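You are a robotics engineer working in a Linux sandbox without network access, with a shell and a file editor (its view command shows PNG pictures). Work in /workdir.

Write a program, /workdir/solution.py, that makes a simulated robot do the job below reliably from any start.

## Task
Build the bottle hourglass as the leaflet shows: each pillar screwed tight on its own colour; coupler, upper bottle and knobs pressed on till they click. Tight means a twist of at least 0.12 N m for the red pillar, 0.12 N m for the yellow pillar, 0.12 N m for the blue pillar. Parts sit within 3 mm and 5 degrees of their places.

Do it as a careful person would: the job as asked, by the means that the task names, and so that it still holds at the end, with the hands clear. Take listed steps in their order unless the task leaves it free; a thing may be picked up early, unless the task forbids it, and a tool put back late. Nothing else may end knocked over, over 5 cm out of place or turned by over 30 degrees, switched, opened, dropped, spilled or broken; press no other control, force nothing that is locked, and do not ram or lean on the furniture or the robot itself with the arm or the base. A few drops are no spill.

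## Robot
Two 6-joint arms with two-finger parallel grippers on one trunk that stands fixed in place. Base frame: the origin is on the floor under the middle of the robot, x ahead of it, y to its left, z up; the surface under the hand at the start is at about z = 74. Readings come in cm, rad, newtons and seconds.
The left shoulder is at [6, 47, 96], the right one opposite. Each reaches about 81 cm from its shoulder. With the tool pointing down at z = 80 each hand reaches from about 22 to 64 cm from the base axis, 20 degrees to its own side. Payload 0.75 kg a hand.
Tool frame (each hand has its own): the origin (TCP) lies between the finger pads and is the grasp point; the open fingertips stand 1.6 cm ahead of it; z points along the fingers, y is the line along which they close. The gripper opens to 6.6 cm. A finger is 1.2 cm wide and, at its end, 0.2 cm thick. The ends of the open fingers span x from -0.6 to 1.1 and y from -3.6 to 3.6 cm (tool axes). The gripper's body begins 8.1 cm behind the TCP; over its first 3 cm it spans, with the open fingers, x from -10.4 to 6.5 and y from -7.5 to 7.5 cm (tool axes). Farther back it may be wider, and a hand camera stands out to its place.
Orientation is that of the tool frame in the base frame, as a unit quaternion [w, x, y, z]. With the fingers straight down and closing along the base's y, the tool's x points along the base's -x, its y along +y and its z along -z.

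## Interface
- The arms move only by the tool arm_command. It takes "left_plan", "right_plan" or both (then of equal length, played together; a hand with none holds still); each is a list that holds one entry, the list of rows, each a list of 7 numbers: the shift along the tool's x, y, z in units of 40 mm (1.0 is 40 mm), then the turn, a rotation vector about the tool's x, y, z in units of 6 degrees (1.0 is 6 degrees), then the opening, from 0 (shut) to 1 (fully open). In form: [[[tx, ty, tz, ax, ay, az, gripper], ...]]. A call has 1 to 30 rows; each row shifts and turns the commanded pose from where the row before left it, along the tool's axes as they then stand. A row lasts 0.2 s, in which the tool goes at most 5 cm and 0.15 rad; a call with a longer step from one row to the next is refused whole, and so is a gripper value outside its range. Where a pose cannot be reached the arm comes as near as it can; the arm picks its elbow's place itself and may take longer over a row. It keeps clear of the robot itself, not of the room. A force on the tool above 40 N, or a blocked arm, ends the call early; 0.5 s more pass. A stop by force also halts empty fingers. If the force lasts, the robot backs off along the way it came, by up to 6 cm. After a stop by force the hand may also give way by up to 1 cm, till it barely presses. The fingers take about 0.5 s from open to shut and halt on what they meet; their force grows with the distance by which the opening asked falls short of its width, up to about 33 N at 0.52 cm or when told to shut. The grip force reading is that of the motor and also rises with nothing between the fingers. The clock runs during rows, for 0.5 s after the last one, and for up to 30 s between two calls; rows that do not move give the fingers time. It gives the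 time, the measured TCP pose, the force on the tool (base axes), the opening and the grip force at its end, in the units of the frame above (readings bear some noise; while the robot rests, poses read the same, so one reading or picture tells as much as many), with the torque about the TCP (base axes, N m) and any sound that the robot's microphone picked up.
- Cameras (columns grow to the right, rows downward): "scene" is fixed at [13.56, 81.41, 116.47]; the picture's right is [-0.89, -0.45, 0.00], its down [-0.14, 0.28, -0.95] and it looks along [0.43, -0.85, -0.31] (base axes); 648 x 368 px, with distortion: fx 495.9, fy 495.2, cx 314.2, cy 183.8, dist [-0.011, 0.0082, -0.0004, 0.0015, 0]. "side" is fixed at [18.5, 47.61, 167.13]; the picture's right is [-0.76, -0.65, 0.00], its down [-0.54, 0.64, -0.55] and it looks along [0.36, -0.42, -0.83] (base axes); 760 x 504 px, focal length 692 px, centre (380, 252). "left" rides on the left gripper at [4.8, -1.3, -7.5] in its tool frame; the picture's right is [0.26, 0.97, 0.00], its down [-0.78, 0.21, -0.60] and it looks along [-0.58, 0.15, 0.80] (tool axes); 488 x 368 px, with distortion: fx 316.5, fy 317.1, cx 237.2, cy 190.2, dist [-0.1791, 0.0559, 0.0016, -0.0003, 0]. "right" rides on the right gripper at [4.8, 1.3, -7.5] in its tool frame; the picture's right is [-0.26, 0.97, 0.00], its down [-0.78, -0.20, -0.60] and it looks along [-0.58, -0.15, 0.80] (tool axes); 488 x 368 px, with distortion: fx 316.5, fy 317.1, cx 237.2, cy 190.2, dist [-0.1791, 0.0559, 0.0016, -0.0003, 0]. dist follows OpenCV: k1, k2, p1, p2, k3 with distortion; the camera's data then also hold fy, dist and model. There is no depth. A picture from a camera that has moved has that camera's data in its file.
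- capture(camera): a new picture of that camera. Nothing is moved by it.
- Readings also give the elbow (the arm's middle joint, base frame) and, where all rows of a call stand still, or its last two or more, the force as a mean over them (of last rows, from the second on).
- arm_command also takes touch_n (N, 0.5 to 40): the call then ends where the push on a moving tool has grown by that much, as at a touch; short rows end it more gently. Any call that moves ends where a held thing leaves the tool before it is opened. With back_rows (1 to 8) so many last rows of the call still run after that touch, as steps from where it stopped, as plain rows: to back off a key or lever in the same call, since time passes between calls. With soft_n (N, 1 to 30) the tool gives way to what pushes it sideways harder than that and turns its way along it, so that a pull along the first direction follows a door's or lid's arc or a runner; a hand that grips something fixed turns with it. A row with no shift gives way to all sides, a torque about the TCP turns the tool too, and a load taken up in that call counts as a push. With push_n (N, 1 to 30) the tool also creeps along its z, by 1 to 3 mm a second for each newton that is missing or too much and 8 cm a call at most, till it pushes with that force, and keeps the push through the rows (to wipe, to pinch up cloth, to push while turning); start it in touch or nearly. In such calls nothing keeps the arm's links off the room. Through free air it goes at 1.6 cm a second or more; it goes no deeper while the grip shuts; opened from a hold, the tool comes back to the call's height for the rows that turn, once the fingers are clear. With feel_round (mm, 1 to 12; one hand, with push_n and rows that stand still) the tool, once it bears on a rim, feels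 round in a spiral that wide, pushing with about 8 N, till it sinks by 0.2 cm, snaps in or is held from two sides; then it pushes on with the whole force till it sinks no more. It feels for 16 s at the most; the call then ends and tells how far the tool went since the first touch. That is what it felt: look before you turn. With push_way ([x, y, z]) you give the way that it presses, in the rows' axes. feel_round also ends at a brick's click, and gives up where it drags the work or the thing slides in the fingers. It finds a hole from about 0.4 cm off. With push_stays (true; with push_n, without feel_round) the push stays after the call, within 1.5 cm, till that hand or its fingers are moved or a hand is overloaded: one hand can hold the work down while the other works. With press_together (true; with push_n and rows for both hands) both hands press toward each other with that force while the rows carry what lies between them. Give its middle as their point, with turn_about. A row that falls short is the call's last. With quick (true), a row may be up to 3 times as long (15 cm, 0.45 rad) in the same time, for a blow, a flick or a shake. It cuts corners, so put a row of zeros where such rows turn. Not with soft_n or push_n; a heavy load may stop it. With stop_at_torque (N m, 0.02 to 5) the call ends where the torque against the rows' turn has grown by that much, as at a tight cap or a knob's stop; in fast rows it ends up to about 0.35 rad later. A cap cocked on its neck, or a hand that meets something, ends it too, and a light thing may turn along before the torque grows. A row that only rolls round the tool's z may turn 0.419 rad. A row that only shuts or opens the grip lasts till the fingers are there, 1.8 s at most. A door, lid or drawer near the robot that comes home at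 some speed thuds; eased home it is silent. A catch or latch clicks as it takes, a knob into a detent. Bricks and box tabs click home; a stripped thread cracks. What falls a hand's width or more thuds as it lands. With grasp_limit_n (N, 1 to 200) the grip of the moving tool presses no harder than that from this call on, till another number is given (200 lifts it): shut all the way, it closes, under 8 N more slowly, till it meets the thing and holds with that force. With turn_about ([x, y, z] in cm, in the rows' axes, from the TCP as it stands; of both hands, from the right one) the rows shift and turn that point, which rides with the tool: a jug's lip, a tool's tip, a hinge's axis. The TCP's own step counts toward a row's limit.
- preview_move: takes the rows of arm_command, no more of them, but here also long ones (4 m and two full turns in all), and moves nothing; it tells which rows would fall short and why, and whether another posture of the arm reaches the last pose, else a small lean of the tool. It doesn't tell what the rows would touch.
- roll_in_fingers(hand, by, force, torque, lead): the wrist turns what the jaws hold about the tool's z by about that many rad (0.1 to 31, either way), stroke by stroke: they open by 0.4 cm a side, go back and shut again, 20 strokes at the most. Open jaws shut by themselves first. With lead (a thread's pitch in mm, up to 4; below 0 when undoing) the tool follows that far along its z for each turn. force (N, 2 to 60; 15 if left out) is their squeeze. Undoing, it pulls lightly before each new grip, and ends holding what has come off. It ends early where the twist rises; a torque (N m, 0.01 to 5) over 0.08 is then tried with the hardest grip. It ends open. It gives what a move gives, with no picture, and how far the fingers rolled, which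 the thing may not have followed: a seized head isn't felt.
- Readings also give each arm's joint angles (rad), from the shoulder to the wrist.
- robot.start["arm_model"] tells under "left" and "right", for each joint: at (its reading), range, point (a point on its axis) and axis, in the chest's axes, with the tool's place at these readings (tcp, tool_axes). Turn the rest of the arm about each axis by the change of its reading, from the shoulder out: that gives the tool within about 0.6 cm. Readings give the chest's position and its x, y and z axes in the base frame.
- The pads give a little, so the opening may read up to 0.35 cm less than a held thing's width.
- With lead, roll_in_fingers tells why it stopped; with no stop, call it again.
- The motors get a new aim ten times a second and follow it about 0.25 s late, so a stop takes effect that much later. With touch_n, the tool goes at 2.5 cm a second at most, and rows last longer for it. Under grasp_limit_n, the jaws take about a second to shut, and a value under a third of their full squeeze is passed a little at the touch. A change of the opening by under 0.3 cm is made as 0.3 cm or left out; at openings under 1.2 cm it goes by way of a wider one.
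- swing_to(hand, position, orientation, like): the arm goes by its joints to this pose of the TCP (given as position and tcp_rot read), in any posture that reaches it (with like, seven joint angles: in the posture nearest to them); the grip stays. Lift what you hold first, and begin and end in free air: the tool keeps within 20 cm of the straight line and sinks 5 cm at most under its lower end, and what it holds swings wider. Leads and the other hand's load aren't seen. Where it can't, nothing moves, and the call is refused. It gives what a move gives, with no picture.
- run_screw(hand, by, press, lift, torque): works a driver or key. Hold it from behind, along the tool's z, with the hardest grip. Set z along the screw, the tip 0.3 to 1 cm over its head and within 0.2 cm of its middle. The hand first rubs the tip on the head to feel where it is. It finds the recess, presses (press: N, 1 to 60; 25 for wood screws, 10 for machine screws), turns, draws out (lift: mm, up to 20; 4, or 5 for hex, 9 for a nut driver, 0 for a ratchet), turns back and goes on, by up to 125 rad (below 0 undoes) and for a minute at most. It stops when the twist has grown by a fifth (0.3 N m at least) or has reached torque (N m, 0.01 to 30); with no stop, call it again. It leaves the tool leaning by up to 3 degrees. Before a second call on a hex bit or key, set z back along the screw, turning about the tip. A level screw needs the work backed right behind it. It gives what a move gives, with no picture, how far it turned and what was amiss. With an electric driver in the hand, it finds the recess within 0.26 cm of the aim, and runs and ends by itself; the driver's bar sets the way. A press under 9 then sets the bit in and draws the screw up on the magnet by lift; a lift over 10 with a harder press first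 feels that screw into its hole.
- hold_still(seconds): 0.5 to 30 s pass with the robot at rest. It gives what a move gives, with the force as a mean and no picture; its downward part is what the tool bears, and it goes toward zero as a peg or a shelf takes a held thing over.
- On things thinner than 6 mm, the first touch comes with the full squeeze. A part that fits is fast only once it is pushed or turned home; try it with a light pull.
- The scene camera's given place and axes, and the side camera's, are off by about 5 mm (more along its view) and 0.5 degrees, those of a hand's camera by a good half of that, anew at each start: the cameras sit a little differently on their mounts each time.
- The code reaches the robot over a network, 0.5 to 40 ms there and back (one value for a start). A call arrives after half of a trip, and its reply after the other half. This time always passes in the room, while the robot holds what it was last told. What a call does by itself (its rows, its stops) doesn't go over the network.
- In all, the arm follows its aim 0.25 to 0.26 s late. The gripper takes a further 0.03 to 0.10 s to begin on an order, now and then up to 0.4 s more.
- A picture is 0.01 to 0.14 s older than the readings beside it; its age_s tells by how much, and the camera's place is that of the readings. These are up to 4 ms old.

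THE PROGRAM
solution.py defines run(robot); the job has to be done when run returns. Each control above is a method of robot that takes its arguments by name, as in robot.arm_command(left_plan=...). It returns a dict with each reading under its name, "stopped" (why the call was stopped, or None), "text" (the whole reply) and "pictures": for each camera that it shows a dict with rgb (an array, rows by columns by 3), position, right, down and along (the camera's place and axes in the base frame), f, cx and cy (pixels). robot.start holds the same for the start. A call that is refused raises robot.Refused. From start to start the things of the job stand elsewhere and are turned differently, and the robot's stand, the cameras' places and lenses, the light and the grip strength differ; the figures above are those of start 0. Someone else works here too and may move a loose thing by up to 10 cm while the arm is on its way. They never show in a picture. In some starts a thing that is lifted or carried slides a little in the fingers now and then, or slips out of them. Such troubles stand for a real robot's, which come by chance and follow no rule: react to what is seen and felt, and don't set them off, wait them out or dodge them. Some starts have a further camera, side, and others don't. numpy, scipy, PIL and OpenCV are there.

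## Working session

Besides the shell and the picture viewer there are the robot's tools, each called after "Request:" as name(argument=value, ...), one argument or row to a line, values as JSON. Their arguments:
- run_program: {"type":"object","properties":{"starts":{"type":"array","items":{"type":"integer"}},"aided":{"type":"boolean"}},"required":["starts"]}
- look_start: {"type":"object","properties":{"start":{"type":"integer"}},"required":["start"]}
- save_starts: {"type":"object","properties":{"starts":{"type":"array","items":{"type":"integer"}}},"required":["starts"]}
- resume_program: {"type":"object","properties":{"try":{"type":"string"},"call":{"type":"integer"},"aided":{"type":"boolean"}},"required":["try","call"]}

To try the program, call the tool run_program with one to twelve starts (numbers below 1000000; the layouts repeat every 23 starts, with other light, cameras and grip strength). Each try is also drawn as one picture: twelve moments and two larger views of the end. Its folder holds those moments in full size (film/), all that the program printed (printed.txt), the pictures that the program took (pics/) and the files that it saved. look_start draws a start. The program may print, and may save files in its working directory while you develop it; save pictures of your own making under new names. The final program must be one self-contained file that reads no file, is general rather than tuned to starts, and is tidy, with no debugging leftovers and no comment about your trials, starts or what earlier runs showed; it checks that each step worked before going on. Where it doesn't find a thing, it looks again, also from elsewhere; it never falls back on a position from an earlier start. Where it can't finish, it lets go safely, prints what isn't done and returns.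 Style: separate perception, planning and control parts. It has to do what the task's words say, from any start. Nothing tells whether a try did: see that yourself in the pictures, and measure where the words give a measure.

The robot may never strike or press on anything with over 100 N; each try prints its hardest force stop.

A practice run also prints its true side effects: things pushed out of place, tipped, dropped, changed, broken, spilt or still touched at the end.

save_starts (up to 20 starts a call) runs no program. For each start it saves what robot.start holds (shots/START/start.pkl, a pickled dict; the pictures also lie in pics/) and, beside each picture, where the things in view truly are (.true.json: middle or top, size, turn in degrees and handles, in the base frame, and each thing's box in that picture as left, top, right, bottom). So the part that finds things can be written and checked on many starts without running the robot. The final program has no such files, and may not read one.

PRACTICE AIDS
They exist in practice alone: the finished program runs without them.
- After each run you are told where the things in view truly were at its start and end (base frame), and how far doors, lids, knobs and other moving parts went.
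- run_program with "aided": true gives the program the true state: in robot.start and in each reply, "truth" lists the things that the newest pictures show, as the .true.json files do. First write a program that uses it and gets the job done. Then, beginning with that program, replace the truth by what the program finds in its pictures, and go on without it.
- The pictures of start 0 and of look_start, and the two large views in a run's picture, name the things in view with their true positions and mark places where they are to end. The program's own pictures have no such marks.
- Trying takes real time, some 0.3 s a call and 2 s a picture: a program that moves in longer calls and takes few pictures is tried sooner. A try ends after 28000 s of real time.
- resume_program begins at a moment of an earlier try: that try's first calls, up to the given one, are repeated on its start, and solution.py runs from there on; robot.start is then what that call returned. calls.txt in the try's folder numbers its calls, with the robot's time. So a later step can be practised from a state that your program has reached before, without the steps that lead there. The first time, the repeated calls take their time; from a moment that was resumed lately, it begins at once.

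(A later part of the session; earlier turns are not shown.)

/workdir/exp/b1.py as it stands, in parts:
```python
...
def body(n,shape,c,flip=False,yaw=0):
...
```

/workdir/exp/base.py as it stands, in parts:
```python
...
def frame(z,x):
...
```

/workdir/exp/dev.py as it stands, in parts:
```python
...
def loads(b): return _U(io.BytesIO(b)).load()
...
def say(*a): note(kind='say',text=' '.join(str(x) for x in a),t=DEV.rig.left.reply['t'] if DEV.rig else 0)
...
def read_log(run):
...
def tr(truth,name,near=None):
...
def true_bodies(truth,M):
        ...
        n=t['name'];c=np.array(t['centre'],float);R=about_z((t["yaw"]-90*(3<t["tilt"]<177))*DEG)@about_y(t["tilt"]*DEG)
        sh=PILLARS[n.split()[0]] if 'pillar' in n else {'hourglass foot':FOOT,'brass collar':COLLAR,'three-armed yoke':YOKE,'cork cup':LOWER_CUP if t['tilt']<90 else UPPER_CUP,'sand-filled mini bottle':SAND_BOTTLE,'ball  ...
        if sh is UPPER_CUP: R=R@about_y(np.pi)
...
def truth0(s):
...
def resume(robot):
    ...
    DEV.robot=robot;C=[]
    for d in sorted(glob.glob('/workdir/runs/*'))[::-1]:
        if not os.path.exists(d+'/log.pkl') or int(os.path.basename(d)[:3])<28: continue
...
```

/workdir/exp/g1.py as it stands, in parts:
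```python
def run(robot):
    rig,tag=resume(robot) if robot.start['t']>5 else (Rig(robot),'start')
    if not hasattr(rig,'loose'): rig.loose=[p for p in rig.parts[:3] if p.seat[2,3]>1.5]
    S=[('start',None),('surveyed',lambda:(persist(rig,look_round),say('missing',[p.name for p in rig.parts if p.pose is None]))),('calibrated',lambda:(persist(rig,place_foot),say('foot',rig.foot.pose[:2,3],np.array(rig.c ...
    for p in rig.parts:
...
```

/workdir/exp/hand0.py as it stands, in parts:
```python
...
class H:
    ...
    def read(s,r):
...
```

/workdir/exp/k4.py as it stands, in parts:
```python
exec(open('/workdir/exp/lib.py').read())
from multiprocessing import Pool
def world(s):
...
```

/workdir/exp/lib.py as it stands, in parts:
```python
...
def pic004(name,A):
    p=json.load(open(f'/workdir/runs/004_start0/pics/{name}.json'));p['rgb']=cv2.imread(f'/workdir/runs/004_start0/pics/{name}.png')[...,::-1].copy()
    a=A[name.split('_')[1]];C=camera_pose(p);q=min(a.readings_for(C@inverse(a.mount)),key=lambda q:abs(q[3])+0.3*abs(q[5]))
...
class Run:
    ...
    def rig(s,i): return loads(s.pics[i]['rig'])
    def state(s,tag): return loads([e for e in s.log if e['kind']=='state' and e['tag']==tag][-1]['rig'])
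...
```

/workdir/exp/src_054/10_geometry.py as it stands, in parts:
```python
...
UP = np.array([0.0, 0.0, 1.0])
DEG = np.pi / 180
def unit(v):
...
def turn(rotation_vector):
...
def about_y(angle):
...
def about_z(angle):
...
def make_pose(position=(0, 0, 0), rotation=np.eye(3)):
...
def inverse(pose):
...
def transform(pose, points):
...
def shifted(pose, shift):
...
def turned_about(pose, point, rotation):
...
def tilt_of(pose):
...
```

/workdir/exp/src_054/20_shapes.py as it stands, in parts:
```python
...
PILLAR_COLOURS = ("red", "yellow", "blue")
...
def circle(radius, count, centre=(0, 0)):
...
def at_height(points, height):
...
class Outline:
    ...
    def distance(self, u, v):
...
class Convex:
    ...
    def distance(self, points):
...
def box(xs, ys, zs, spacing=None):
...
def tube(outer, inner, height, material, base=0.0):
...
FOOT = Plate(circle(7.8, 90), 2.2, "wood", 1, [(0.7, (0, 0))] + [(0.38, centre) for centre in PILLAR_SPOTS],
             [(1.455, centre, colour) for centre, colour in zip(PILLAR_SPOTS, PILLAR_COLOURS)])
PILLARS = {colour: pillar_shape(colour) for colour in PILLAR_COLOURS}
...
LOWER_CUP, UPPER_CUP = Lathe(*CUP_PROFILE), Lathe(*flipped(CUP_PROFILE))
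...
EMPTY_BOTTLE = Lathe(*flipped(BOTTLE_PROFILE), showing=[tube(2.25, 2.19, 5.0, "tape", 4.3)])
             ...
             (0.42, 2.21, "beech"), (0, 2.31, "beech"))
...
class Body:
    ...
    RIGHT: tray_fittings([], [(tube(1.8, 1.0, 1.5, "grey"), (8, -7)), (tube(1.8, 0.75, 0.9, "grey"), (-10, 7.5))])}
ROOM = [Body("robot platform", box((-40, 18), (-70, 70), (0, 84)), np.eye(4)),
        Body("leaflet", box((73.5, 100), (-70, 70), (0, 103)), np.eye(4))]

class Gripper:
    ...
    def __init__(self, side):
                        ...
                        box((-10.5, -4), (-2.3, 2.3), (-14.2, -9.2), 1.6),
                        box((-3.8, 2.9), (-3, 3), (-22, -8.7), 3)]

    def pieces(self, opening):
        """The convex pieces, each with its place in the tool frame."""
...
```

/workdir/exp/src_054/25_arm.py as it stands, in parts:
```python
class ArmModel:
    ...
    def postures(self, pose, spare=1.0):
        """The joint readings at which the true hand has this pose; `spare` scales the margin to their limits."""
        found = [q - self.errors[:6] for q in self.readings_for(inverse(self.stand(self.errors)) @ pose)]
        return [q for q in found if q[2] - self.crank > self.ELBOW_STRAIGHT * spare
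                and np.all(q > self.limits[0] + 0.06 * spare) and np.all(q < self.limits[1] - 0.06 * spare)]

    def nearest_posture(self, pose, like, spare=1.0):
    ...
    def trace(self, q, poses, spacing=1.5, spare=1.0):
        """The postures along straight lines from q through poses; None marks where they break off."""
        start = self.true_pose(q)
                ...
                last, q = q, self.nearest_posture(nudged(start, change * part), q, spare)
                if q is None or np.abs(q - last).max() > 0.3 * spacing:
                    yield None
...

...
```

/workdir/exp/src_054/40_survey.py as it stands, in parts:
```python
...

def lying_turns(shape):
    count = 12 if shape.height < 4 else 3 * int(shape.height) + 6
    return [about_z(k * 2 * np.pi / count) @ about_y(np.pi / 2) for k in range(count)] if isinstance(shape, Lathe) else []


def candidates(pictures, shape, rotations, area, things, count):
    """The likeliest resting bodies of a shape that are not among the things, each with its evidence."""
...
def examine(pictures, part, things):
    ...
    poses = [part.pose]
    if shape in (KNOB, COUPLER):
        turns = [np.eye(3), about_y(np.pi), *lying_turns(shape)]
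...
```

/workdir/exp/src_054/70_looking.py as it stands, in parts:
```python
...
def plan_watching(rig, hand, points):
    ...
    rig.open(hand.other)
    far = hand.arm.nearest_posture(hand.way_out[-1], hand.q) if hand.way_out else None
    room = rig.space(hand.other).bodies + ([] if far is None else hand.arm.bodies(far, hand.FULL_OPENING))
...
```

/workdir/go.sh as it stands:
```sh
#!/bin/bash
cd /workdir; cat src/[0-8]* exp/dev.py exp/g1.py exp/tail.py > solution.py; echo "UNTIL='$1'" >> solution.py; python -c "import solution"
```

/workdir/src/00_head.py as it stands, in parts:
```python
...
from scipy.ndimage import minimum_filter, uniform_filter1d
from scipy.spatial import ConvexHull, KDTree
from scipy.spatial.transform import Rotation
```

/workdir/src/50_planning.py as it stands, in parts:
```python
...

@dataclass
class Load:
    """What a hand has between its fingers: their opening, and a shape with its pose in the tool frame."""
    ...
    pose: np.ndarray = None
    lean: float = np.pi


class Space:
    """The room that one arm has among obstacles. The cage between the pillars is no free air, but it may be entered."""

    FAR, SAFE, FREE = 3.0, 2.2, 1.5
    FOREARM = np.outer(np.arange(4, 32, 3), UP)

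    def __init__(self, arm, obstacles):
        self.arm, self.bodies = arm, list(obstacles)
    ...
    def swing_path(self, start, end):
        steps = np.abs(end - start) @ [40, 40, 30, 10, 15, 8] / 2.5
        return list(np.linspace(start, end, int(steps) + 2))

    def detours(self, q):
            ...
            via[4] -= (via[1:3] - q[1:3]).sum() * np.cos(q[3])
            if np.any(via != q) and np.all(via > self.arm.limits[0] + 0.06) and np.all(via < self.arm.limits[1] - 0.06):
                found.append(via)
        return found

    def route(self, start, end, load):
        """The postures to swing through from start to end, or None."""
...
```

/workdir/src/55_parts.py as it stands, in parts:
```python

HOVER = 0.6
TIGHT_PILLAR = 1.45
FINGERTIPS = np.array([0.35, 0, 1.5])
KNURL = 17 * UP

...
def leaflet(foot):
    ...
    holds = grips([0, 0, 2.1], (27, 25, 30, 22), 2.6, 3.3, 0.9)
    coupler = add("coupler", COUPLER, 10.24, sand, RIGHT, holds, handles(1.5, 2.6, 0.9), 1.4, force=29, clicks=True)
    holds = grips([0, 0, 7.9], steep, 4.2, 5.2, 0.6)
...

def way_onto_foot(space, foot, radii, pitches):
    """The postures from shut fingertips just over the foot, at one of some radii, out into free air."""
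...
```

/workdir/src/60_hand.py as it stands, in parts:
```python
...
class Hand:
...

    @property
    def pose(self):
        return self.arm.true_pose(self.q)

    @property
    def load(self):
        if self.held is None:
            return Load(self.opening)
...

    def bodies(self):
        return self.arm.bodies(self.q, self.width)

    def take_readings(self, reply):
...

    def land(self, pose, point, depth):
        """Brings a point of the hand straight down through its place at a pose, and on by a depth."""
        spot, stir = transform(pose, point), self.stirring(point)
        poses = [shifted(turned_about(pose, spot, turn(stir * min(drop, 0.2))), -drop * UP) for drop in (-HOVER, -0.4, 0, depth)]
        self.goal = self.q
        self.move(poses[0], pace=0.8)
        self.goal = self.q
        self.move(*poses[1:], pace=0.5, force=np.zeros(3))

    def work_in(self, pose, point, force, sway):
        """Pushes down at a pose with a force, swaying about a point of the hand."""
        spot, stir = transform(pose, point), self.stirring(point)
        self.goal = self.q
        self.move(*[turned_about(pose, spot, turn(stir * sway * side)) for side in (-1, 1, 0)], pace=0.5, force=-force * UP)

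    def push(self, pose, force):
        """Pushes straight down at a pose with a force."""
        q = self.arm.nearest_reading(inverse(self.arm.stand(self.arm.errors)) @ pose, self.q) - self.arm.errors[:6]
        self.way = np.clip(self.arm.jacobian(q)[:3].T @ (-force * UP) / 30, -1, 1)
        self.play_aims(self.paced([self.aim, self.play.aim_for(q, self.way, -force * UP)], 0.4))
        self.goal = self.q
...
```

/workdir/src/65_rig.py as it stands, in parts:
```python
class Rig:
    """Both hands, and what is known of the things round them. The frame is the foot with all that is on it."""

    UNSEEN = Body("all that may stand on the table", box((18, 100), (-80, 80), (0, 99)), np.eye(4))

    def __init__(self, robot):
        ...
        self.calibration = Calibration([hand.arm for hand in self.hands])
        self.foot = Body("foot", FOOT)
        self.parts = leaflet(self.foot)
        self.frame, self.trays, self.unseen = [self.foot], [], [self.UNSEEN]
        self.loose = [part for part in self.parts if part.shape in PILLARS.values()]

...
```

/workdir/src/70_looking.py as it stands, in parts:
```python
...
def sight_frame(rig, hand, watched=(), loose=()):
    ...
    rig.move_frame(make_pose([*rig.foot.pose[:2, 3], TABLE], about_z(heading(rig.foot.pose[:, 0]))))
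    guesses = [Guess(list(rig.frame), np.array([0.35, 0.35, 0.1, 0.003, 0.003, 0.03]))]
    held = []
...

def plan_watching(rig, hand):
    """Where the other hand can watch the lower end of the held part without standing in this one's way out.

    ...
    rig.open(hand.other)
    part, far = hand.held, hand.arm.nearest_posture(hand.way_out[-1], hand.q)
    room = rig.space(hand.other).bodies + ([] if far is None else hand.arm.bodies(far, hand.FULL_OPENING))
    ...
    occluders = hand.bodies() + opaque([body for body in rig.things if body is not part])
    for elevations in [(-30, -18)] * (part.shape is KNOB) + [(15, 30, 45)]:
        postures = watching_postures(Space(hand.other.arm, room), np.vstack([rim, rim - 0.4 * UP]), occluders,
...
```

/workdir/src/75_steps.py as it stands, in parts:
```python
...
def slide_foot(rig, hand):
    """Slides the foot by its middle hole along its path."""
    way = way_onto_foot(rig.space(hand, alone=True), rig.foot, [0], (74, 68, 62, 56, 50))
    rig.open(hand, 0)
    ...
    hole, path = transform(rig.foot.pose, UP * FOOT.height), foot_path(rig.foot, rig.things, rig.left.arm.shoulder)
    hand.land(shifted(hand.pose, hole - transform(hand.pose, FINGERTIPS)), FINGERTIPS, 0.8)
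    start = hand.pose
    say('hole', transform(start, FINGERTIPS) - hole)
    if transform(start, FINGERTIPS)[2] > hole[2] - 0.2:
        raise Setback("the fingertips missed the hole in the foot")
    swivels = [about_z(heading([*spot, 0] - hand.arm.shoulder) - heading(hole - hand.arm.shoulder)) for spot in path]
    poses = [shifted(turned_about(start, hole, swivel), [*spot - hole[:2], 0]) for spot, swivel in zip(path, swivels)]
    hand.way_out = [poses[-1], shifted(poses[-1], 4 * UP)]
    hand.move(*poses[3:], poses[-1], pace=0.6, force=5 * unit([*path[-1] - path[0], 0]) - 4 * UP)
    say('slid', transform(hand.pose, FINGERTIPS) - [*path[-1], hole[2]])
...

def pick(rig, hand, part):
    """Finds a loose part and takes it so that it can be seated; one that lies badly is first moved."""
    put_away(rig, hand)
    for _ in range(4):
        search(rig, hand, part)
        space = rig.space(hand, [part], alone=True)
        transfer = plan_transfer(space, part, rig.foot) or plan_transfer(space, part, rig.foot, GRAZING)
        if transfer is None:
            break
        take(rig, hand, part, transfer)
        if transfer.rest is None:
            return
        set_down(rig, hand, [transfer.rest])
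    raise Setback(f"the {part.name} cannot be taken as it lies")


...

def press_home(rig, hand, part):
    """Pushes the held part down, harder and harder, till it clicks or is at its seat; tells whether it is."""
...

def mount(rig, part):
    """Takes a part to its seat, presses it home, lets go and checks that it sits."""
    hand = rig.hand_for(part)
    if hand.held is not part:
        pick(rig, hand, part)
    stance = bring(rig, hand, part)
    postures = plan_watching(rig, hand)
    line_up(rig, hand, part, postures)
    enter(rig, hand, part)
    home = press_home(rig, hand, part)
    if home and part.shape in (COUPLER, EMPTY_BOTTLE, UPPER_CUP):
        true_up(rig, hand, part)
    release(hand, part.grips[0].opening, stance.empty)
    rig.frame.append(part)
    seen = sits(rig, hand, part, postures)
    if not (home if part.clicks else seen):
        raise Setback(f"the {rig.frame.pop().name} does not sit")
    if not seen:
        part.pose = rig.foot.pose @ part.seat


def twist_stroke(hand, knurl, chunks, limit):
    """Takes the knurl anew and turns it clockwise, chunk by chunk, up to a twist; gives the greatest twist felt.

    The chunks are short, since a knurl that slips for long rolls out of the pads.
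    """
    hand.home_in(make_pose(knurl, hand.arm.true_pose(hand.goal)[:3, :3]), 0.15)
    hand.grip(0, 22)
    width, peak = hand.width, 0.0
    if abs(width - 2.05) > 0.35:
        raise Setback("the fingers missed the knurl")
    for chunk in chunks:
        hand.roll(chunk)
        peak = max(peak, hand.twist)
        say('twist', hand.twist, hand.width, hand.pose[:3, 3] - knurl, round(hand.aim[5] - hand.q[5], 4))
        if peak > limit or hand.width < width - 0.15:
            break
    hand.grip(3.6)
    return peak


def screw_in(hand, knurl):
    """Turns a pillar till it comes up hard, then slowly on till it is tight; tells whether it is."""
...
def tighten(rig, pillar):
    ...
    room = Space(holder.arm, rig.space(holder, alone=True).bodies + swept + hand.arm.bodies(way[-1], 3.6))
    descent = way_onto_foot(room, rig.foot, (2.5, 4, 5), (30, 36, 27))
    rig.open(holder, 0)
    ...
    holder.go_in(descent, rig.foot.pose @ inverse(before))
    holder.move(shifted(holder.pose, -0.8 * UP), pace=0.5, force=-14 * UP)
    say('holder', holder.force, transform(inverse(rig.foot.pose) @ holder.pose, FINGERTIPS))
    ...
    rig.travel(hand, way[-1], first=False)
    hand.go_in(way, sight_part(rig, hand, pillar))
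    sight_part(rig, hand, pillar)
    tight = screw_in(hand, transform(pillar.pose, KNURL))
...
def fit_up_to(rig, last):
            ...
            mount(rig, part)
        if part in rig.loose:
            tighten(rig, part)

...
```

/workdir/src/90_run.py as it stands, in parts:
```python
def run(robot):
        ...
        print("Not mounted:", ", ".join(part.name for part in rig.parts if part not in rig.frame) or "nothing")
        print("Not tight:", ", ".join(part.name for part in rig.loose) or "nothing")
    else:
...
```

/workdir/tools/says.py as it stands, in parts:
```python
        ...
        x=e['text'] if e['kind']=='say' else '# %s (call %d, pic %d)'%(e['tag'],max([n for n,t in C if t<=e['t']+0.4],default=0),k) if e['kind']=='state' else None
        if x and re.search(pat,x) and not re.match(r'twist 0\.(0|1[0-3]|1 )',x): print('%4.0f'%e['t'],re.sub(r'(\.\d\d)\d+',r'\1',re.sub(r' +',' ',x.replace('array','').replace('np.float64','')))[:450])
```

```bash
cd /workdir && cat > tools/summ.py <<'EOF'
exec(open('/workdir/exp/lib.py').read())
import re
# summ.py RUNGLOB [v]: one line a part (v), or only the oddities
verbose=len(sys.argv)>2
g=sys.argv[1] if sys.argv[1]!='-' else sorted(glob.glob('/workdir/runs/*'))[-1].split('/')[-1][:3]+'*'
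def short(t): return re.sub(r'(\.\d\d)\d+',r'\1',re.sub(r' +',' ',t)).replace('[ ','[').replace(' ]',']').replace('0.','.')
for d in sorted(glob.glob('/workdir/runs/'+g)):
    L=read_log(os.path.basename(d));s=int(d.split('start')[1]);print('==',os.path.basename(d),'layout',s%23);line='';ins={};cpu=''
    def flush():
        if line and (verbose or re.search(r'!!|FIF|TOP|E.*E\[',line)): print(line[:330])
    truth=None
    for e in L:
        if e['kind']=='pic' and e['truth']: truth=e['truth']
        if e['kind']!='say': continue
        t=short(e['text'])
        if t.startswith('took'): flush();line='%4.0f '%e['t']+re.sub(' on the| pillar','',t[5:])
        elif t.startswith('land'): line+='~'
        elif t.startswith('enter'): line+=' E'+t[t.rindex('['):]
        elif t.startswith('stir'): line+='s'
        elif t.startswith('top'): line+=' TOP'+t[3:]
        elif t.startswith('press'): line+=' P'+t[6:t.index(']')+1]+('*' if 'snap' in t else '')
        elif t.startswith('seated'):
            line+=' S'+t[t.index('[')-4:]
            m=re.match(r'seated (\w+) pillar',t)
            if m and truth and tr(truth,'foot') and tr(truth,m[1]): ins[m[1]]=tr(truth,m[1])[2]-tr(truth,'foot')[2]
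        elif t.startswith('RETRY') or t.startswith('EXC'): line+=' !!%d '%e['t']+(t[6:50] if t[0]=='R' else t[-200:]).replace('the ','')
        elif t.startswith('SETBACK the fingert'): line+=' !!hole'
        elif t.startswith('find_in'): line+=' FIF'
        elif t.startswith('missing') and len(t)>11: line+=' !!'+t
        elif t.startswith('cpu'): cpu=t
        elif t.startswith('TRUTH all'):
            flush();line='';X=eval(e['text'][e['text'].index(' [(')+1:]) if ' [(' in e['text'] else []
            Z={'pillar':11.7,'cork cup':(1.3,19.85),'sand-fil':6.0,'neck cou':10.6,'empty mi':15.25,'three-ar':20.7,'brass co':21.6,'ball kno':23.2};bad=[]
            for x in X:
                z=np.atleast_1d(Z.get(x[0],11.7));r=np.hypot(*x[1][:2]);want=1.3 if x[0]=='three-ar' else 0 if r<2.8 else 5.6
                if np.abs(z-x[1][2]).min()>0.16 or abs(r-want)>0.22 or min(x[2],180-x[2])>3: bad.append(x[:3])
            print('  END t=%d n=%d'%(e['t'],len(X)),'tight',[int((x[3]-ins.get(c,np.nan)+180)%360-180) if c in ins else None for c in PILLAR_COLOURS for x in X if x[0].startswith(c)],bad or '')
    flush()
EOF
python tools/summ.py '055_start10[127]' | grep -E '==|END'; python - <<'EOF'
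exec(open('/workdir/exp/lib.py').read())
R=Run('055_start107')
for e in R.log:
    if e['kind']=='pic' and 895<e['t']<945: print('%4.0f'%e['t'],'pic',e['index'],e['h'],[(t['centre'],t['tilt']) for t in e['truth'] if 'cup' in t['name'] and t['tilt']>90],loads(e['rig']).parts[7].pose is not None and loads(e['rig']).parts[7].middle,loads(e['rig']).right.pose[:3,3])
EOF
```

```text
== 055_start101 layout 9
  END t=1435 n=15 tight [7, -15, 8] 
== 055_start102 layout 10
  END t=1254 n=15 tight [3, 9, 8] 
== 055_start107 layout 15
  END t=1468 n=15 tight [-10, -11, 3] 
 896 pic 146 left [([47.3, -37.0, 75.7], 180)] [ 48.16 -36.61  75.74] [32.67  7.13 94.37]
 896 pic 147 right [([47.3, -37.0, 75.7], 180)] [ 48.16 -36.61  75.74] [32.67  7.13 94.37]
 901 pic 148 left [([47.3, -37.0, 75.7], 180)] [ 48.16 -36.61  75.74] [27.99  3.79 95.21]
 901 pic 149 right [([47.3, -37.0, 75.7], 180)] [ 48.16 -36.61  75.74] [27.99  3.79 95.21]
 908 pic 150 right [([47.3, -37.0, 75.7], 180)] [ 48.16 -36.61  75.74] [ 45.92 -38.59  79.79]
 910 pic 151 right [([47.3, -37.0, 75.7], 180)] [ 48.16 -36.61  75.74] [ 45.24 -36.07  79.88]
 917 pic 152 right [([55.0, -34.9, 75.7], 180)] [ 48.32 -36.59  75.64] [ 48.9  -35.89  80.  ]
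 923 pic 153 right [([55.0, -34.9, 75.7], 180)] [ 47.61 -37.04  75.81] [ 44.57 -39.44  80.83]
 925 pic 154 right [([55.0, -34.9, 75.7], 180)] [ 47.61 -37.04  75.81] [ 44.74 -36.47  79.93]
 928 pic 155 right [([55.0, -34.9, 75.7], 180)] False [ 35.49 -45.95  93.92]
 929 pic 156 right [([55.0, -34.9, 75.7], 180)] False [ 35.43 -30.18  93.63]
 930 pic 157 right [([55.0, -34.9, 75.7], 180)] False [ 48.39 -31.39  91.7 ]
 931 pic 158 right [([55.0, -34.9, 75.7], 180)] False [ 48.75 -46.19  92.13]
 933 pic 159 right [([55.0, -34.9, 75.7], 180)] [ 55.92 -34.37  75.73] [ 53.71 -36.27  79.86]
 934 pic 160 right [([55.0, -34.9, 75.7], 180)] [ 55.92 -34.37  75.73] [ 53.12 -33.97  79.87]
 939 pic 161 right [([55.0, -34.9, 75.7], 180)] [ 56.04 -34.34  75.6 ] [ 55.11 -34.43  79.95]
 940 pic 162 right [([55.0, -34.8, 75.7], 180)] [ 55.94 -34.39  75.63] [ 55.96 -34.32  77.84]
```

```bash
cd /workdir && cat tools/ed.py && cat exp/k4.py && python - <<'EOF'
exec(open('/workdir/tools/ed.py').read())
sub('00','from scipy.spatial import ConvexHull','from scipy.sparse.csgraph import dijkstra\nfrom scipy.spatial import ConvexHull')
sub('20','''ROOM = [Body("robot platform", box((-40, 18), (-70, 70), (0, 84)), np.eye(4)),
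        Body("leaflet"''','''PLATFORM = box((-40, 18), (-70, 70), (0, 84))
ROOM = [Body("robot platform", PLATFORM, np.eye(4)), Body("leaflet"''')
sub('20','''                        box((-3.8, 2.9), (-3, 3), (-22, -8.7), 3)]
''','''                        box((-3.8, 2.9), (-3, 3), (-22, -8.7), 3)]
        self.housing_points = np.vstack([shape.points for shape in self.housing])
''')
sub('25','''        """The joint readings at which the true hand has this pose; `spare` scales the margin to their limits."""
        found = [q - self.errors[:6] for q in self.readings_for(inverse(self.stand(self.errors)) @ pose)]
        return [q for q in found if q[2] - self.crank > self.ELBOW_STRAIGHT * spare
                and np.all(q > self.limits[0] + 0.06 * spare) and np.all(q < self.limits[1] - 0.06 * spare)]
''','''        """The joint readings at which the true hand has this pose; `spare` scales the margins that they keep."""
        found = [q - self.errors[:6] for q in self.readings_for(inverse(self.stand(self.errors)) @ pose)]
        return [q for q in found if self.allows(q, spare, pose[0, 3] < 40 and pose[2, 3] < 100)]

    def allows(self, q, spare=1.0, near_platform=True):
        """Whether the robot takes a posture: it minds the joints' limits, and its platform as the motors read it."""
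        return (q[2] - self.crank > self.ELBOW_STRAIGHT * spare
                and np.all(q > self.limits[0] + 0.06 * spare) and np.all(q < self.limits[1] - 0.06 * spare)
                and (not near_platform
                     or PLATFORM.distance(transform(self.read_pose(q), self.gripper.housing_points)).min() > spare - 0.6))
''')
sub('25','''        """The postures along straight lines from q through poses; None marks where they break off."""''','''        """The postures along straight lines from q through poses; None marks where they end or the wrist whips round."""''')
sub('25','np.abs(q - last).max() > 0.3 * spacing','np.abs(q - last).max() > (0.37 - 0.25 * spare) * spacing')
sub('50','''            if np.any(via != q) and np.all(via > self.arm.limits[0] + 0.06) and np.all(via < self.arm.limits[1] - 0.06):
''','''            if np.any(via != q) and self.arm.allows(via):
''')
s=open('src/50_planning.py').read()
a=s.index('    def route(self');b=s.index('@dataclass\nclass Grip')
s=s[:a]+'''    def stopovers(self, start, end, load):
        """Raised postures in free air, scattered between two others."""
        low, high = np.minimum(start, end) - 0.3, np.maximum(start, end) + 0.3
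        low[[1, 2, 4]], high[[1, 2, 4]] = (-0.4, 1.0, min(low[4], -0.3)), (0.5, 2.2, max(high[4], 0.8))
        found = [q for q in np.random.default_rng(0).uniform(low, high, (400, 6))
                 if self.arm.allows(q) and load.upright(self.arm.true_pose(q))][:60]
        return [q for q, gap in zip(found, self.gaps(found, load)) if gap >= self.FAR][:30] if found else []

    def route(self, start, end, load):
        """The postures to swing through from start to end, or None."""
        ends = [(self.arm.true_pose(q)[:3, 3], gap) for q, gap in zip((start, end), self.gaps([start, end], load))]
        stops = [end] + self.detours(start) + self.detours(end)[1:]

        @functools.cache
        def clear(i, j):
            path = self.swing_path(stops[i], stops[j])
            poses = np.array([self.arm.true_pose(q) for q in path])
            needed = np.minimum(self.SAFE, np.min([min(gap, self.FREE) - 0.3 + 0.15 * np.linalg.norm(
                poses[:, :3, 3] - place, axis=1) for place, gap in ends], axis=0))
            return (all(map(load.upright, poses)) and np.all(self.gaps(path[::4], load) >= needed[::4])
                    and np.all(self.gaps(path, load) >= needed))

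        for _ in range(2):
            lengths = np.abs(np.array(stops)[:, None] - stops) @ self.LEVERS + 15
            for _ in range(250):
                towards, chain = dijkstra(lengths, indices=0, return_predecessors=True)[1], [1]
                while chain[-1] > 0:
                    chain.append(towards[chain[-1]])
                if chain[-1] < 0:
                    break
                legs = [tuple(sorted(leg)) for leg in zip(chain, chain[1:])]
                blocked = next((leg for leg in legs[:1] + legs[::-1] if not clear(*leg)), None)
                if blocked is None:
                    return [stops[k] for k in chain[1:]]
                lengths[blocked] = lengths[blocked[::-1]] = 0
            stops += self.stopovers(start, end, load)
        return None


'''+s[b:]
s=s.replace("steps = np.abs(end - start) @ [40, 40, 30, 10, 15, 8] / 2.5\n        return list(np.linspace(start, end, int(steps) + 2))","return list(np.linspace(start, end, int(np.abs(end - start) @ self.LEVERS / 2.5) + 2))")
s=s.replace("    FOREARM = np.outer(np.arange(4, 32, 3), UP)\n","    FOREARM = np.outer(np.arange(4, 32, 3), UP)\n    LEVERS = np.array([40, 40, 30, 10, 15, 8])\n")
s=s.replace("    lean: float = np.pi\n\n","    lean: float = np.pi\n\n    def upright(self, tool):\n        return self.shape is None or tilt_of(tool @ self.pose) <= self.lean\n\n",1)
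open('src/50_planning.py','w').write(s)
EOF
python - <<'EOF'
exec(open('/workdir/exp/lib.py').read())
R=Run('055_start106');rig=R.state('end');h=rig.left;part=h.held
sp=rig.space(h,alone=True)
st=seating_stance(sp,part,Grip(inverse(h.hold),h.width,3.4),rig.foot)
t=time.time();r=rig.space(h).route(h.goal,st.loaded[-1],h.load);print(time.time()-t,r and [(q,h.arm.true_pose(q)[:3,3]) for q in r])
EOF
```

```text
def sub(f,a,b):
    f='/workdir/'+f if '/' in f else __import__('glob').glob('/workdir/src/'+f+'*')[0]
    s=open(f).read(); assert s.count(a)==1,(f,a,s.count(a)); open(f,'w').write(s.replace(a,b))
def fn(f,name,new):
    """replace a top-level def/class or a method (name 'Class.method' -> just 'method' with indent)"""
    import re
    f=__import__('glob').glob('/workdir/src/'+f+'*')[0];s=open(f).read()
    m=list(re.finditer(r'^( *)(def|class) %s\b'%name,s,re.M));assert len(m)==1,(name,len(m));m=m[0]
    e=re.compile(r'\n\n+(?= {0,%d}\S)'%len(m.group(1))).search(s,m.end());end=e.start() if e else len(s.rstrip('\n'))
    open(f,'w').write(s[:m.start()]+new.strip('\n')+s[end:])
exec(open('/workdir/exp/lib.py').read())
from multiprocessing import Pool
def world(s):
    st=load_start(0);rob=type('R',(),{'start':st})();rig=Rig(rob);rig.unseen=[];A=arms(0)
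    for h in rig.hands: h.arm.errors=A[h.name].errors
    B=true_bodies(truth0(s) if not any('tray' in t['name'] or 'leaflet' in t['name'] for t in truth0(s)) else [t for t in truth0(s) if 'tray' not in t['name'] and 'leaflet' not in t['name']],np.eye(4))
    for b in B:
        if b.shape is FOOT: rig.foot.pose=make_pose([32,4.5,74],b.pose[:3,:3]);continue
        p=next((p for p in rig.parts if p.shape is b.shape and p.pose is None),None)
        if p: p.pose=b.pose
    P={p.name[:3]:p.pose[:3,3] for p in rig.parts[:3]};yaw=heading(P['blu']-P['yel'])-np.pi/2
    T=make_pose([*P['red'][:2],74],about_z(yaw))@make_pose([-9.3,0,0])
    rig.trays=[Body(b.name,b.shape,T@b.pose) for b in TRAY_FITTINGS[1]]
    return rig
def job(s):
    rig=world(s);o=[]
    for p in rig.parts:
        if p.pose is None: o.append(p.name[:4]+'?');continue
        h=rig.hand_for(p);t=time.time();T=plan_transfer(rig.space(h,[p],alone=True),p,rig.foot)
        tl=round(tilt_of(p.pose)/DEG)
        if T is None or T.rest is not None or T.stance.merit<0.1 or tl>5 or T.grip.drawback>=0.3: o.append('%s%s%s:%s'%(p.name[:5],'(%d)'%tl*(tl>5),p.middle[:2].round(0),'NONE' if T is None else '%.2f/%.2f'%(T.stance.merit,T.merit)+('' if T.rest is None else ' REST %s %s %.0fs'%(T.rest[:3,3].round(0),T.rest[:3,2].round(1),time.time()-t))))
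        p.pose=rig.foot.pose@p.seat;rig.frame.append(p)
    return s,o
if __name__=='__main__':
    with Pool(2) as P:
        for s,o in P.imap(job,[int(a) for a in sys.argv[1:]] or range(23)): print(s,*o,flush=True)
0.6116197109222412 [(array([ 1.59,  0.03,  1.66, -1.01,  1.51,  1.95]), array([ 22.49,  10.76, 111.38])), (array([ 1.45,  0.66,  0.7 , -1.01,  1.68,  1.95]), array([ 29.36,  -2.4 , 111.18])), (array([ 1.45,  0.78,  1.23, -1.01,  1.34,  1.95]), array([29.04, -2.19, 88.84]))]
```

```bash
cd /workdir && python - <<'EOF'
exec(open('/workdir/tools/ed.py').read())
fn('60','land','''
    def land(self, pose, point, depth):
        """Brings a point of the hand straight down through its place at a pose, and on by a depth.

        It halts just over that place and, if it has strayed, comes down anew.
        """
        spot, stir = transform(pose, point), self.stirring(point)
        poses = [shifted(turned_about(pose, spot, turn(stir * min(drop, 0.2))), -drop * UP)
                 for drop in (-0.85, -0.55, -0.22, 0.1, depth)]
        for left in reversed(range(5)):
            for stretch, pace in ((poses[:1], 0.8), (poses[1:3], 0.4)):
                self.goal = self.q
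                self.move(*stretch, pace=pace)
            stray = (transform(self.pose, point) - spot) * [1, 1, 0]
            say('land', stray, transform(self.pose, point)[2] - spot[2])
            if np.linalg.norm(stray) < 0.09 or not left:
                break
            poses = [shifted(pose, -0.4 * stray) for pose in poses]
        self.move(*poses[3:], pace=0.5, force=np.zeros(3))
''')
sub('60','''    def bodies(self):
        return self.arm.bodies(self.q, self.width)
''','''    @property
    def clicked(self):
        return "snap" in self.heard or "click" in self.heard

    def bodies(self):
        return self.arm.bodies(self.q, self.width)
''')
sub('65','self.loose = [part for part in self.parts if part.shape in PILLARS.values()]','self.loose = [part for part in self.parts if part.clicks or part.shape in PILLARS.values()]')
sub('65','''"""Both hands, and what is known of the things round them. The frame is the foot with all that is on it."""''','''"""Both hands, and what is known of the things round them.

    The frame is the foot with all that is on it; loose are the parts that have yet to be screwed tight or to click.
    """''')
# parts
fn('55','way_onto_foot','''
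def way_onto(space, body, foot, radii, pitches, opening=0):
    """The postures from fingertips just over the top of a body, at one of some radii, out into free air."""
    speck, best = tube(0.1, 0, 0.1, "wood"), (-np.inf, None)
    for rank, (radius, pitch) in enumerate(itertools.product(radii, pitches)):
        grip = grips([-radius, 0, 0.9 + body.shape.height], [pitch], 0, 0, FINGERTIPS[2])[0]
        stance = best[0] < 0.3 - 0.05 * rank and best_stance(space, speck, body.pose, grip, 0, opening, gaps_of_frame(foot))
        if stance and stance.merit - 0.05 * rank > best[0]:
            best = stance.merit - 0.05 * rank, stance.empty if opening else stance.loaded
    if best[1] is None:
        raise NoWay(f"the {space.arm.name} hand cannot reach the top of the {body.name}")
    return best[1]
''')
sub('55','''HOVER = 0.6
''','''HOVER = 0.6
# How the fingertips press on a part that has not clicked: their pitches and their opening.
PRESSING = {COUPLER: ((42, 35, 50), 2.2), EMPTY_BOTTLE: ((70, 60, 80, 50), 2.0), KNOB: ((85, 75, 65, 55), 0.6)}
''')
# survey
fn('40','lying_turns','''
def lying_turns(shape):
    """The ways in which a turned part can lie; the lower cup tips over its peg onto its rim."""
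    count, tilt = 12 if shape.height < 4 else 3 * int(shape.height) + 6, 23 if shape is LOWER_CUP else 90
    return [about_z(k * 2 * np.pi / count) @ about_y(tilt * DEG) for k in range(count) if isinstance(shape, Lathe)]
''')
sub('40','if shape in (KNOB, COUPLER):','if shape in (KNOB, COUPLER, LOWER_CUP):')
sub('70','guesses = [Guess(list(rig.frame), np','guesses = [Guess(list(dict.fromkeys([*rig.frame, *loose])), np')
# steps
sub('75','way = way_onto_foot(rig.space(hand, alone=True), rig.foot, [0], (74, 68, 62, 56, 50))','way = way_onto(rig.space(hand, alone=True), rig.foot, rig.foot, [0], (74, 68, 62, 56, 50))')
sub('75','''    hand.land(shifted(hand.pose, hole - transform(hand.pose, FINGERTIPS)), FINGERTIPS, 0.8)
    start = hand.pose
    say('hole', transform(start, FINGERTIPS) - hole)
    if transform(start, FINGERTIPS)[2] > hole[2] - 0.2:
        raise Setback("the fingertips missed the hole in the foot")
''','''    entry = shifted(hand.pose, hole - transform(hand.pose, FINGERTIPS))
    for offset in at_height(np.vstack([np.zeros(2), circle(0.2, 4)]), 0):
        hand.land(shifted(entry, offset), FINGERTIPS, 0.8)
        start = hand.pose
        say('hole', offset, transform(start, FINGERTIPS) - hole)
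        if transform(start, FINGERTIPS)[2] < hole[2] - 0.2:
            break
    else:
        raise Setback("the fingertips missed the hole in the foot")
''')
sub('75','force=5 * unit([*path[-1] - path[0], 0]) - 4 * UP)','force=5 * unit([*path[-1] - path[0], 0]) - 7 * UP)')
fn('75','pick','''
def pick(rig, hand, part):
    """Takes a part that has been found so that it can be seated; one that lies badly is first moved."""
    for _ in range(4):
        space = rig.space(hand, [part], alone=True)
        transfer = plan_transfer(space, part, rig.foot) or plan_transfer(space, part, rig.foot, GRAZING)
        if transfer is None:
            break
        take(rig, hand, part, transfer)
        if transfer.rest is None:
            return
        set_down(rig, hand, [transfer.rest])
        search(rig, hand, part)
    raise Setback(f"the {part.name} cannot be taken as it lies")
''')
fn('75','enter','''
def enter(rig, hand, part, postures):
    """Lowers the held part till it has begun to go on; where it rests on a rim, it is lined up and set down anew."""
    for scatter in (0, 0.04, 0.07):
        line_up(rig, hand, part, postures)
        entry = onto(part.pose, shifted(target_of(rig, part), part.depth * UP), part.shape) @ hand.pose
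        mouth, offset = hand.hold[:3, 3], rig.chance.normal(0, scatter, 3) * [1, 1, 0]
        hand.land(shifted(entry, offset), mouth, 0.45)
        miss = transform(hand.pose, mouth) - transform(entry, mouth)
        say('enter', offset, miss)
        if -0.25 < miss[2] < 0.3:
            hand.work_in(shifted(entry, offset - 0.4 * UP), mouth, 3, 0.5)
            say('stir', transform(hand.pose, mouth) - transform(entry, mouth), hand.force)
        if transform(hand.pose, mouth)[2] < transform(entry, mouth)[2] - 0.25:
            return
        hand.goal = hand.q
        hand.move(shifted(hand.pose, HOVER * UP), pace=0.5)
    raise Setback(f"the {part.name} does not go onto its seat")
''')
sub('65','''        self.foot = Body("foot", FOOT)
''','''        self.foot, self.chance = Body("foot", FOOT), np.random.default_rng(0)
''')
fn('75','press_home','''
def press(hand, home, point, most, clicks):
    """Pushes down at a pose, harder and harder, till a click is heard or a part without one is there; tells whether."""
    aim, hand.heard = home, ""
    for force in np.arange(2, most + 1, 3):
        if force < 6:
            hand.work_in(aim, point, force, 0.3)
        else:
            hand.push(aim, force)
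        miss = (hand.pose - home)[:3, 3]
        done, sliding = hand.clicked if clicks else miss[2] < 0.15, miss[2] < -0.7
        if done or sliding or force + 3 > most: say('press', force, miss, hand.force, hand.width, hand.heard)
        if done or sliding:
            break
        aim = shifted(aim, -0.7 * miss * [1, 1, 0])
        aim = shifted(home, np.clip((aim - home)[:3, 3], -0.5, 0.5))
    hand.relax()
    return done
''')
fn('75','sits','''
def sits(rig, hand, part, postures, leeway=0.25):
    """Whether a part is seen to sit at its seat; in doubt the other hand looks from elsewhere too."""
    pictures = []
    for q in postures or [hand.other.q]:
        part.pose = rig.foot.pose @ part.seat
        pictures += watch(rig, hand, [q])
        guess = sight_frame(rig, hand, pictures, [part])[1]
        off = inverse(rig.foot.pose @ part.seat) @ part.pose
        say('seated', part.name, share_found(guess), off[:3, 3], tilt_of(off) / DEG)
        if share_found(guess) > 0.42 and np.linalg.norm(off[:2, 3]) < 0.3 and off[2, 3] < leeway and tilt_of(off) < 4 * DEG:
            return True
    return False
''')
fn('75','mount','''
def mount(rig, part):
    """Takes a part to its seat, presses it home, lets go and checks that it sits."""
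    hand = rig.hand_for(part)
    if hand.held is not part:
        put_away(rig, hand)
        search(rig, hand, part)
        if np.linalg.norm((part.pose - rig.foot.pose @ part.seat)[:3, 3]) < 0.8 and sits(rig, hand, part, []):
            rig.frame.append(part)
            return
        pick(rig, hand, part)
    stance = bring(rig, hand, part)
    postures = plan_watching(rig, hand)
    enter(rig, hand, part, postures)
    home = onto(part.pose, shifted(target_of(rig, part), part.drop * UP), part.shape) @ hand.pose
    with contextlib.suppress(Setback):
        if press(hand, home, hand.hold[:3, 3], part.force, part.clicks) and part.shape in (COUPLER, EMPTY_BOTTLE, UPPER_CUP):
            true_up(rig, hand, part)
    if part.clicks and hand.clicked:
        rig.frame.append(part)
        rig.loose.remove(part)
    release(hand, part.grips[0].opening, stance.empty)
    seen = sits(rig, hand, part, postures, 0.6 if part.clicks else 0.25)
    if part not in rig.frame:
        if not seen:
            raise Setback(f"the {part.name} does not sit")
        rig.frame.append(part)
    elif not seen:
        part.pose = rig.foot.pose @ part.seat


def press_on(rig, part):
    """Makes a part click that is on its seat but has not, with the fingertips on its top."""
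    hand, (pitches, opening) = rig.hand_for(part), PRESSING[part.shape]
    way = way_onto(rig.space(hand, alone=True), part, rig.foot, [0], pitches, opening)
    rig.open(hand, opening)
    rig.travel(hand, way[-1], way)
    before = rig.foot.pose
    sight_frame(rig, hand)
    hand.go_in(way, rig.foot.pose @ inverse(before))
    if sits(rig, hand, part, plan_watching(rig, hand, part), 0.6):
        top = shifted(hand.pose, transform(part.pose, part.shape.height * UP) - transform(hand.pose, FINGERTIPS))
        hand.land(top, FINGERTIPS, 0.15)
        if press(hand, top, FINGERTIPS, part.force, True):
            rig.loose.remove(part)
        say('top', hand.clicked)
        hand.move(hand.way_out[0], pace=0.5)
    hand.withdraw()
    if part in rig.loose:
        raise Setback(f"the {rig.frame.pop().name} does not click")
    part.pose = rig.foot.pose @ part.seat
''')
sub('75','    postures = plan_watching(rig, hand)\n','    postures = plan_watching(rig, hand, part)\n')
sub('70','def plan_watching(rig, hand):','def plan_watching(rig, hand, part):')
sub('70','the lower end of the held part without','the lower end of a part without')
sub('70','    part, far = hand.held, hand.arm.nearest_posture(hand.way_out[-1], hand.q)','    far = hand.arm.nearest_posture(hand.way_out[-1], hand.q)')
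sub('70','[(-30, -18)] * (part.shape is KNOB)','[(-30, -18)] * (part.shape is KNOB and part is hand.held)')
fn('75','twist_stroke','''
def twist_stroke(rig, hand, pillar, chunks, limit):
    """Takes the knurl anew and turns it clockwise, chunk by chunk, up to a twist; gives the greatest twist felt.

    The chunks are short, since a knurl that slips for long rolls out of the pads, and one that is held off the
    wrist's axis drags the foot about.
    """
    sight_part(rig, hand, pillar)
    hand.home_in(make_pose(transform(pillar.pose, KNURL), hand.arm.true_pose(hand.goal)[:3, :3]), 0.12)
    hand.grip(0, 22)
    start, width, peak = hand.pose[:3, 3], hand.width, 0.0
    if abs(width - 2.05) > 0.35:
        raise Setback("the fingers missed the knurl")
    for chunk in chunks:
        hand.roll(chunk)
        peak = max(peak, hand.twist)
        say('twist', hand.twist, hand.width, hand.pose[:3, 3] - start, round(hand.aim[5] - hand.q[5], 4))
        if peak > limit or hand.width < width - 0.15 or np.linalg.norm(hand.pose[:3, 3] - start) > 0.5:
            break
    hand.grip(3.6)
    return peak
''')
fn('75','screw_in','''
def screw_in(rig, hand, pillar):
    """Turns a pillar till it comes up hard, then slowly on till it is tight; tells whether it is."""
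    for _ in range(10):
        hand.roll_to(-2.8)
        if twist_stroke(rig, hand, pillar, [(0.4, 0.2, 0.1)] * 8, SEATED_TWIST) > SEATED_TWIST:
            hand.roll_to(-0.4)
            if twist_stroke(rig, hand, pillar, [(0.08, 0.07)] * 5, TIGHT_TWIST + 0.05) > TIGHT_TWIST:
                return True
    return False
''')
sub('75','''    sight_part(rig, hand, pillar)
    tight = screw_in(hand, transform(pillar.pose, KNURL))''','''    tight = screw_in(rig, hand, pillar)''')
sub('75','descent = way_onto_foot(room, rig.foot, (2.5','descent = way_onto(room, rig.foot, rig.foot, (2.5')
sub('75','holder.move(shifted(holder.pose, -0.8 * UP), pace=0.5, force=-14 * UP)','holder.move(shifted(holder.pose, -0.9 * UP), pace=0.5, force=-19 * UP)')
sub('75','''        if part in rig.loose:
            tighten(rig, part)''','''        if part in rig.loose:
            (press_on if part.clicks else tighten)(rig, part)''')
sub('90','print("Not tight:"','print("Not tight or clicked:"')
sub('exp/g1.py',"    if not hasattr(rig,'loose'): rig.loose=[p for p in rig.parts[:3] if p.seat[2,3]>1.5]\n","    if not hasattr(rig,'chance'): rig.chance=np.random.default_rng(0);rig.loose+=[p for p in rig.parts if p.clicks and p not in rig.frame]\n    for p in rig.parts:\n        if p.clicks and globals().get('WEAK'): p.force=6.5\n")
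EOF
cat > exp/k6.py <<'EOF'
exec(open('/workdir/exp/k4.py').read().split("def job")[0])
def job(s):
    rig=world(s);o=[];f=tr(truth0(s),'foot');rig.foot.pose=make_pose([*f[0][:2],74],rig.foot.pose[:3,:3])
    goal=foot_path(rig.foot,rig.things,rig.left.arm.shoulder)[-1];rig.foot.pose[:2,3]=goal;o.append(goal.round(1))
    for p in rig.parts:
        h=rig.hand_for(p)
        if p.pose is None: o.append(p.name[:4]+'?')
        else:
            t=time.time();T=plan_transfer(rig.space(h,[p],alone=True),p,rig.foot);tl=round(tilt_of(p.pose)/DEG)
            if T is None or T.rest is not None or T.merit<0.3: o.append('%s%s%s:%s'%(p.name[:5],'(%d)'%tl*(tl>5),p.middle[:2].round(0),'NONE' if T is None else '%.2f/%.2f'%(T.stance.merit,T.merit)+('' if T.rest is None else ' REST %.0fs'%(time.time()-t))))
        p.pose=rig.foot.pose@p.seat;rig.frame.append(p)
        try:
            if p.clicks: way_onto(rig.space(h,alone=True),p,rig.foot,[0],*PRESSING[p.shape])
            elif p in rig.loose:
                hand,holder=rig.hands;way=way_to_knurl(rig.space(hand,alone=True),p)
                swept=[b for roll in np.linspace(-2.8,2.8,8) for b in hand.arm.bodies(way[0]+np.eye(6)[5]*roll,3.6)]
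                way_onto(Space(holder.arm,rig.space(holder,alone=True).bodies+swept+hand.arm.bodies(way[-1],3.6)),rig.foot,rig.foot,(2.5,4,5),(30,36,27))
        except NoWay as e: o.append('!!'+p.name+':'+str(e)[-30:])
    return s,o
if __name__=='__main__':
    with Pool(2) as P:
        for s,o in P.imap(job,[int(a) for a in sys.argv[1:]] or range(23)): print(s,*o,flush=True)
EOF
export OMP_NUM_THREADS=1 OPENBLAS_NUM_THREADS=1; time python exp/k6.py
```

```text
0 [31.4  5.1]
1 [31.9  4.3]
2 [30.2  3.6]
3 [31.2  3.6]
4 [30.4  3.1]
5 [31.4  5.1]
6 [31.4  4.8] lower[ 62. -21.]:0.94/0.25 REST 1s
7 [30.2  3.6]
8 [30.4  3.1] knob (99)[67. 38.]:0.43/0.10 REST 1s
9 [31.9  6. ]
10 [31.4  5.1]
11 [31.4  4.8]
12 [31.9  3.9] colla[65. 10.]:NONE
13 [30.4  3.1]
14 [31.2  4.1]
15 [31.7  5.1]
16 [30.7  5.1] knob (120)[63. 43.]:0.73/0.26 REST 1s
17 [31.4  5.1] coupl[ 66. -26.]:0.28/-0.09 REST 1s
18 [31.2  4.6]
19 [28.6  1.1]
20 [32.4  4. ]
21 [30.1  4.1]
22 [32.4  6. ]
real	5m12.684s
user	9m59.443s
sys	0m0.191s
```

```bash
cd /workdir && python - <<'EOF'
exec(open('/workdir/tools/ed.py').read())
s=open('src/55_parts.py').read().replace('force=29','force=FIRM_PUSH').replace('HOVER = 0.6\n','HOVER = 0.6\nFIRM_PUSH = 29\n');open('src/55_parts.py','w').write(s)
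sub('75','press(hand, top, FINGERTIPS, part.force, True)','press(hand, top, FINGERTIPS, FIRM_PUSH, True)')
sub('exp/g1.py',"    for p in rig.parts:\n        if p.clicks and globals().get('WEAK'): p.force=6.5\n","    weak=globals().get('WEAK') and int(robot.start['left_position'][0]*100)%WEAK==0;say('weak',weak)\n    for p in rig.parts:\n        if p.clicks and weak: p.force=5.5\n")
EOF
python tools/says.py '055*' cpu | grep cpu; ./go.sh ''; echo "WEAK=3" >> solution.py; free -m | head -2
```

```text
1436 cpu 216.04
1436 cpu 216.05
1255 cpu 189.46
1255 cpu 189.47
1088 cpu 101.58
1088 cpu 101.58
 302 cpu 40.70
 302 cpu 40.70
 486 cpu 49.12
 486 cpu 49.13
1469 cpu 236.80
1469 cpu 236.80
               total        used        free      shared  buff/cache   available
Mem:            3984         382        3354          13         478        3602
```

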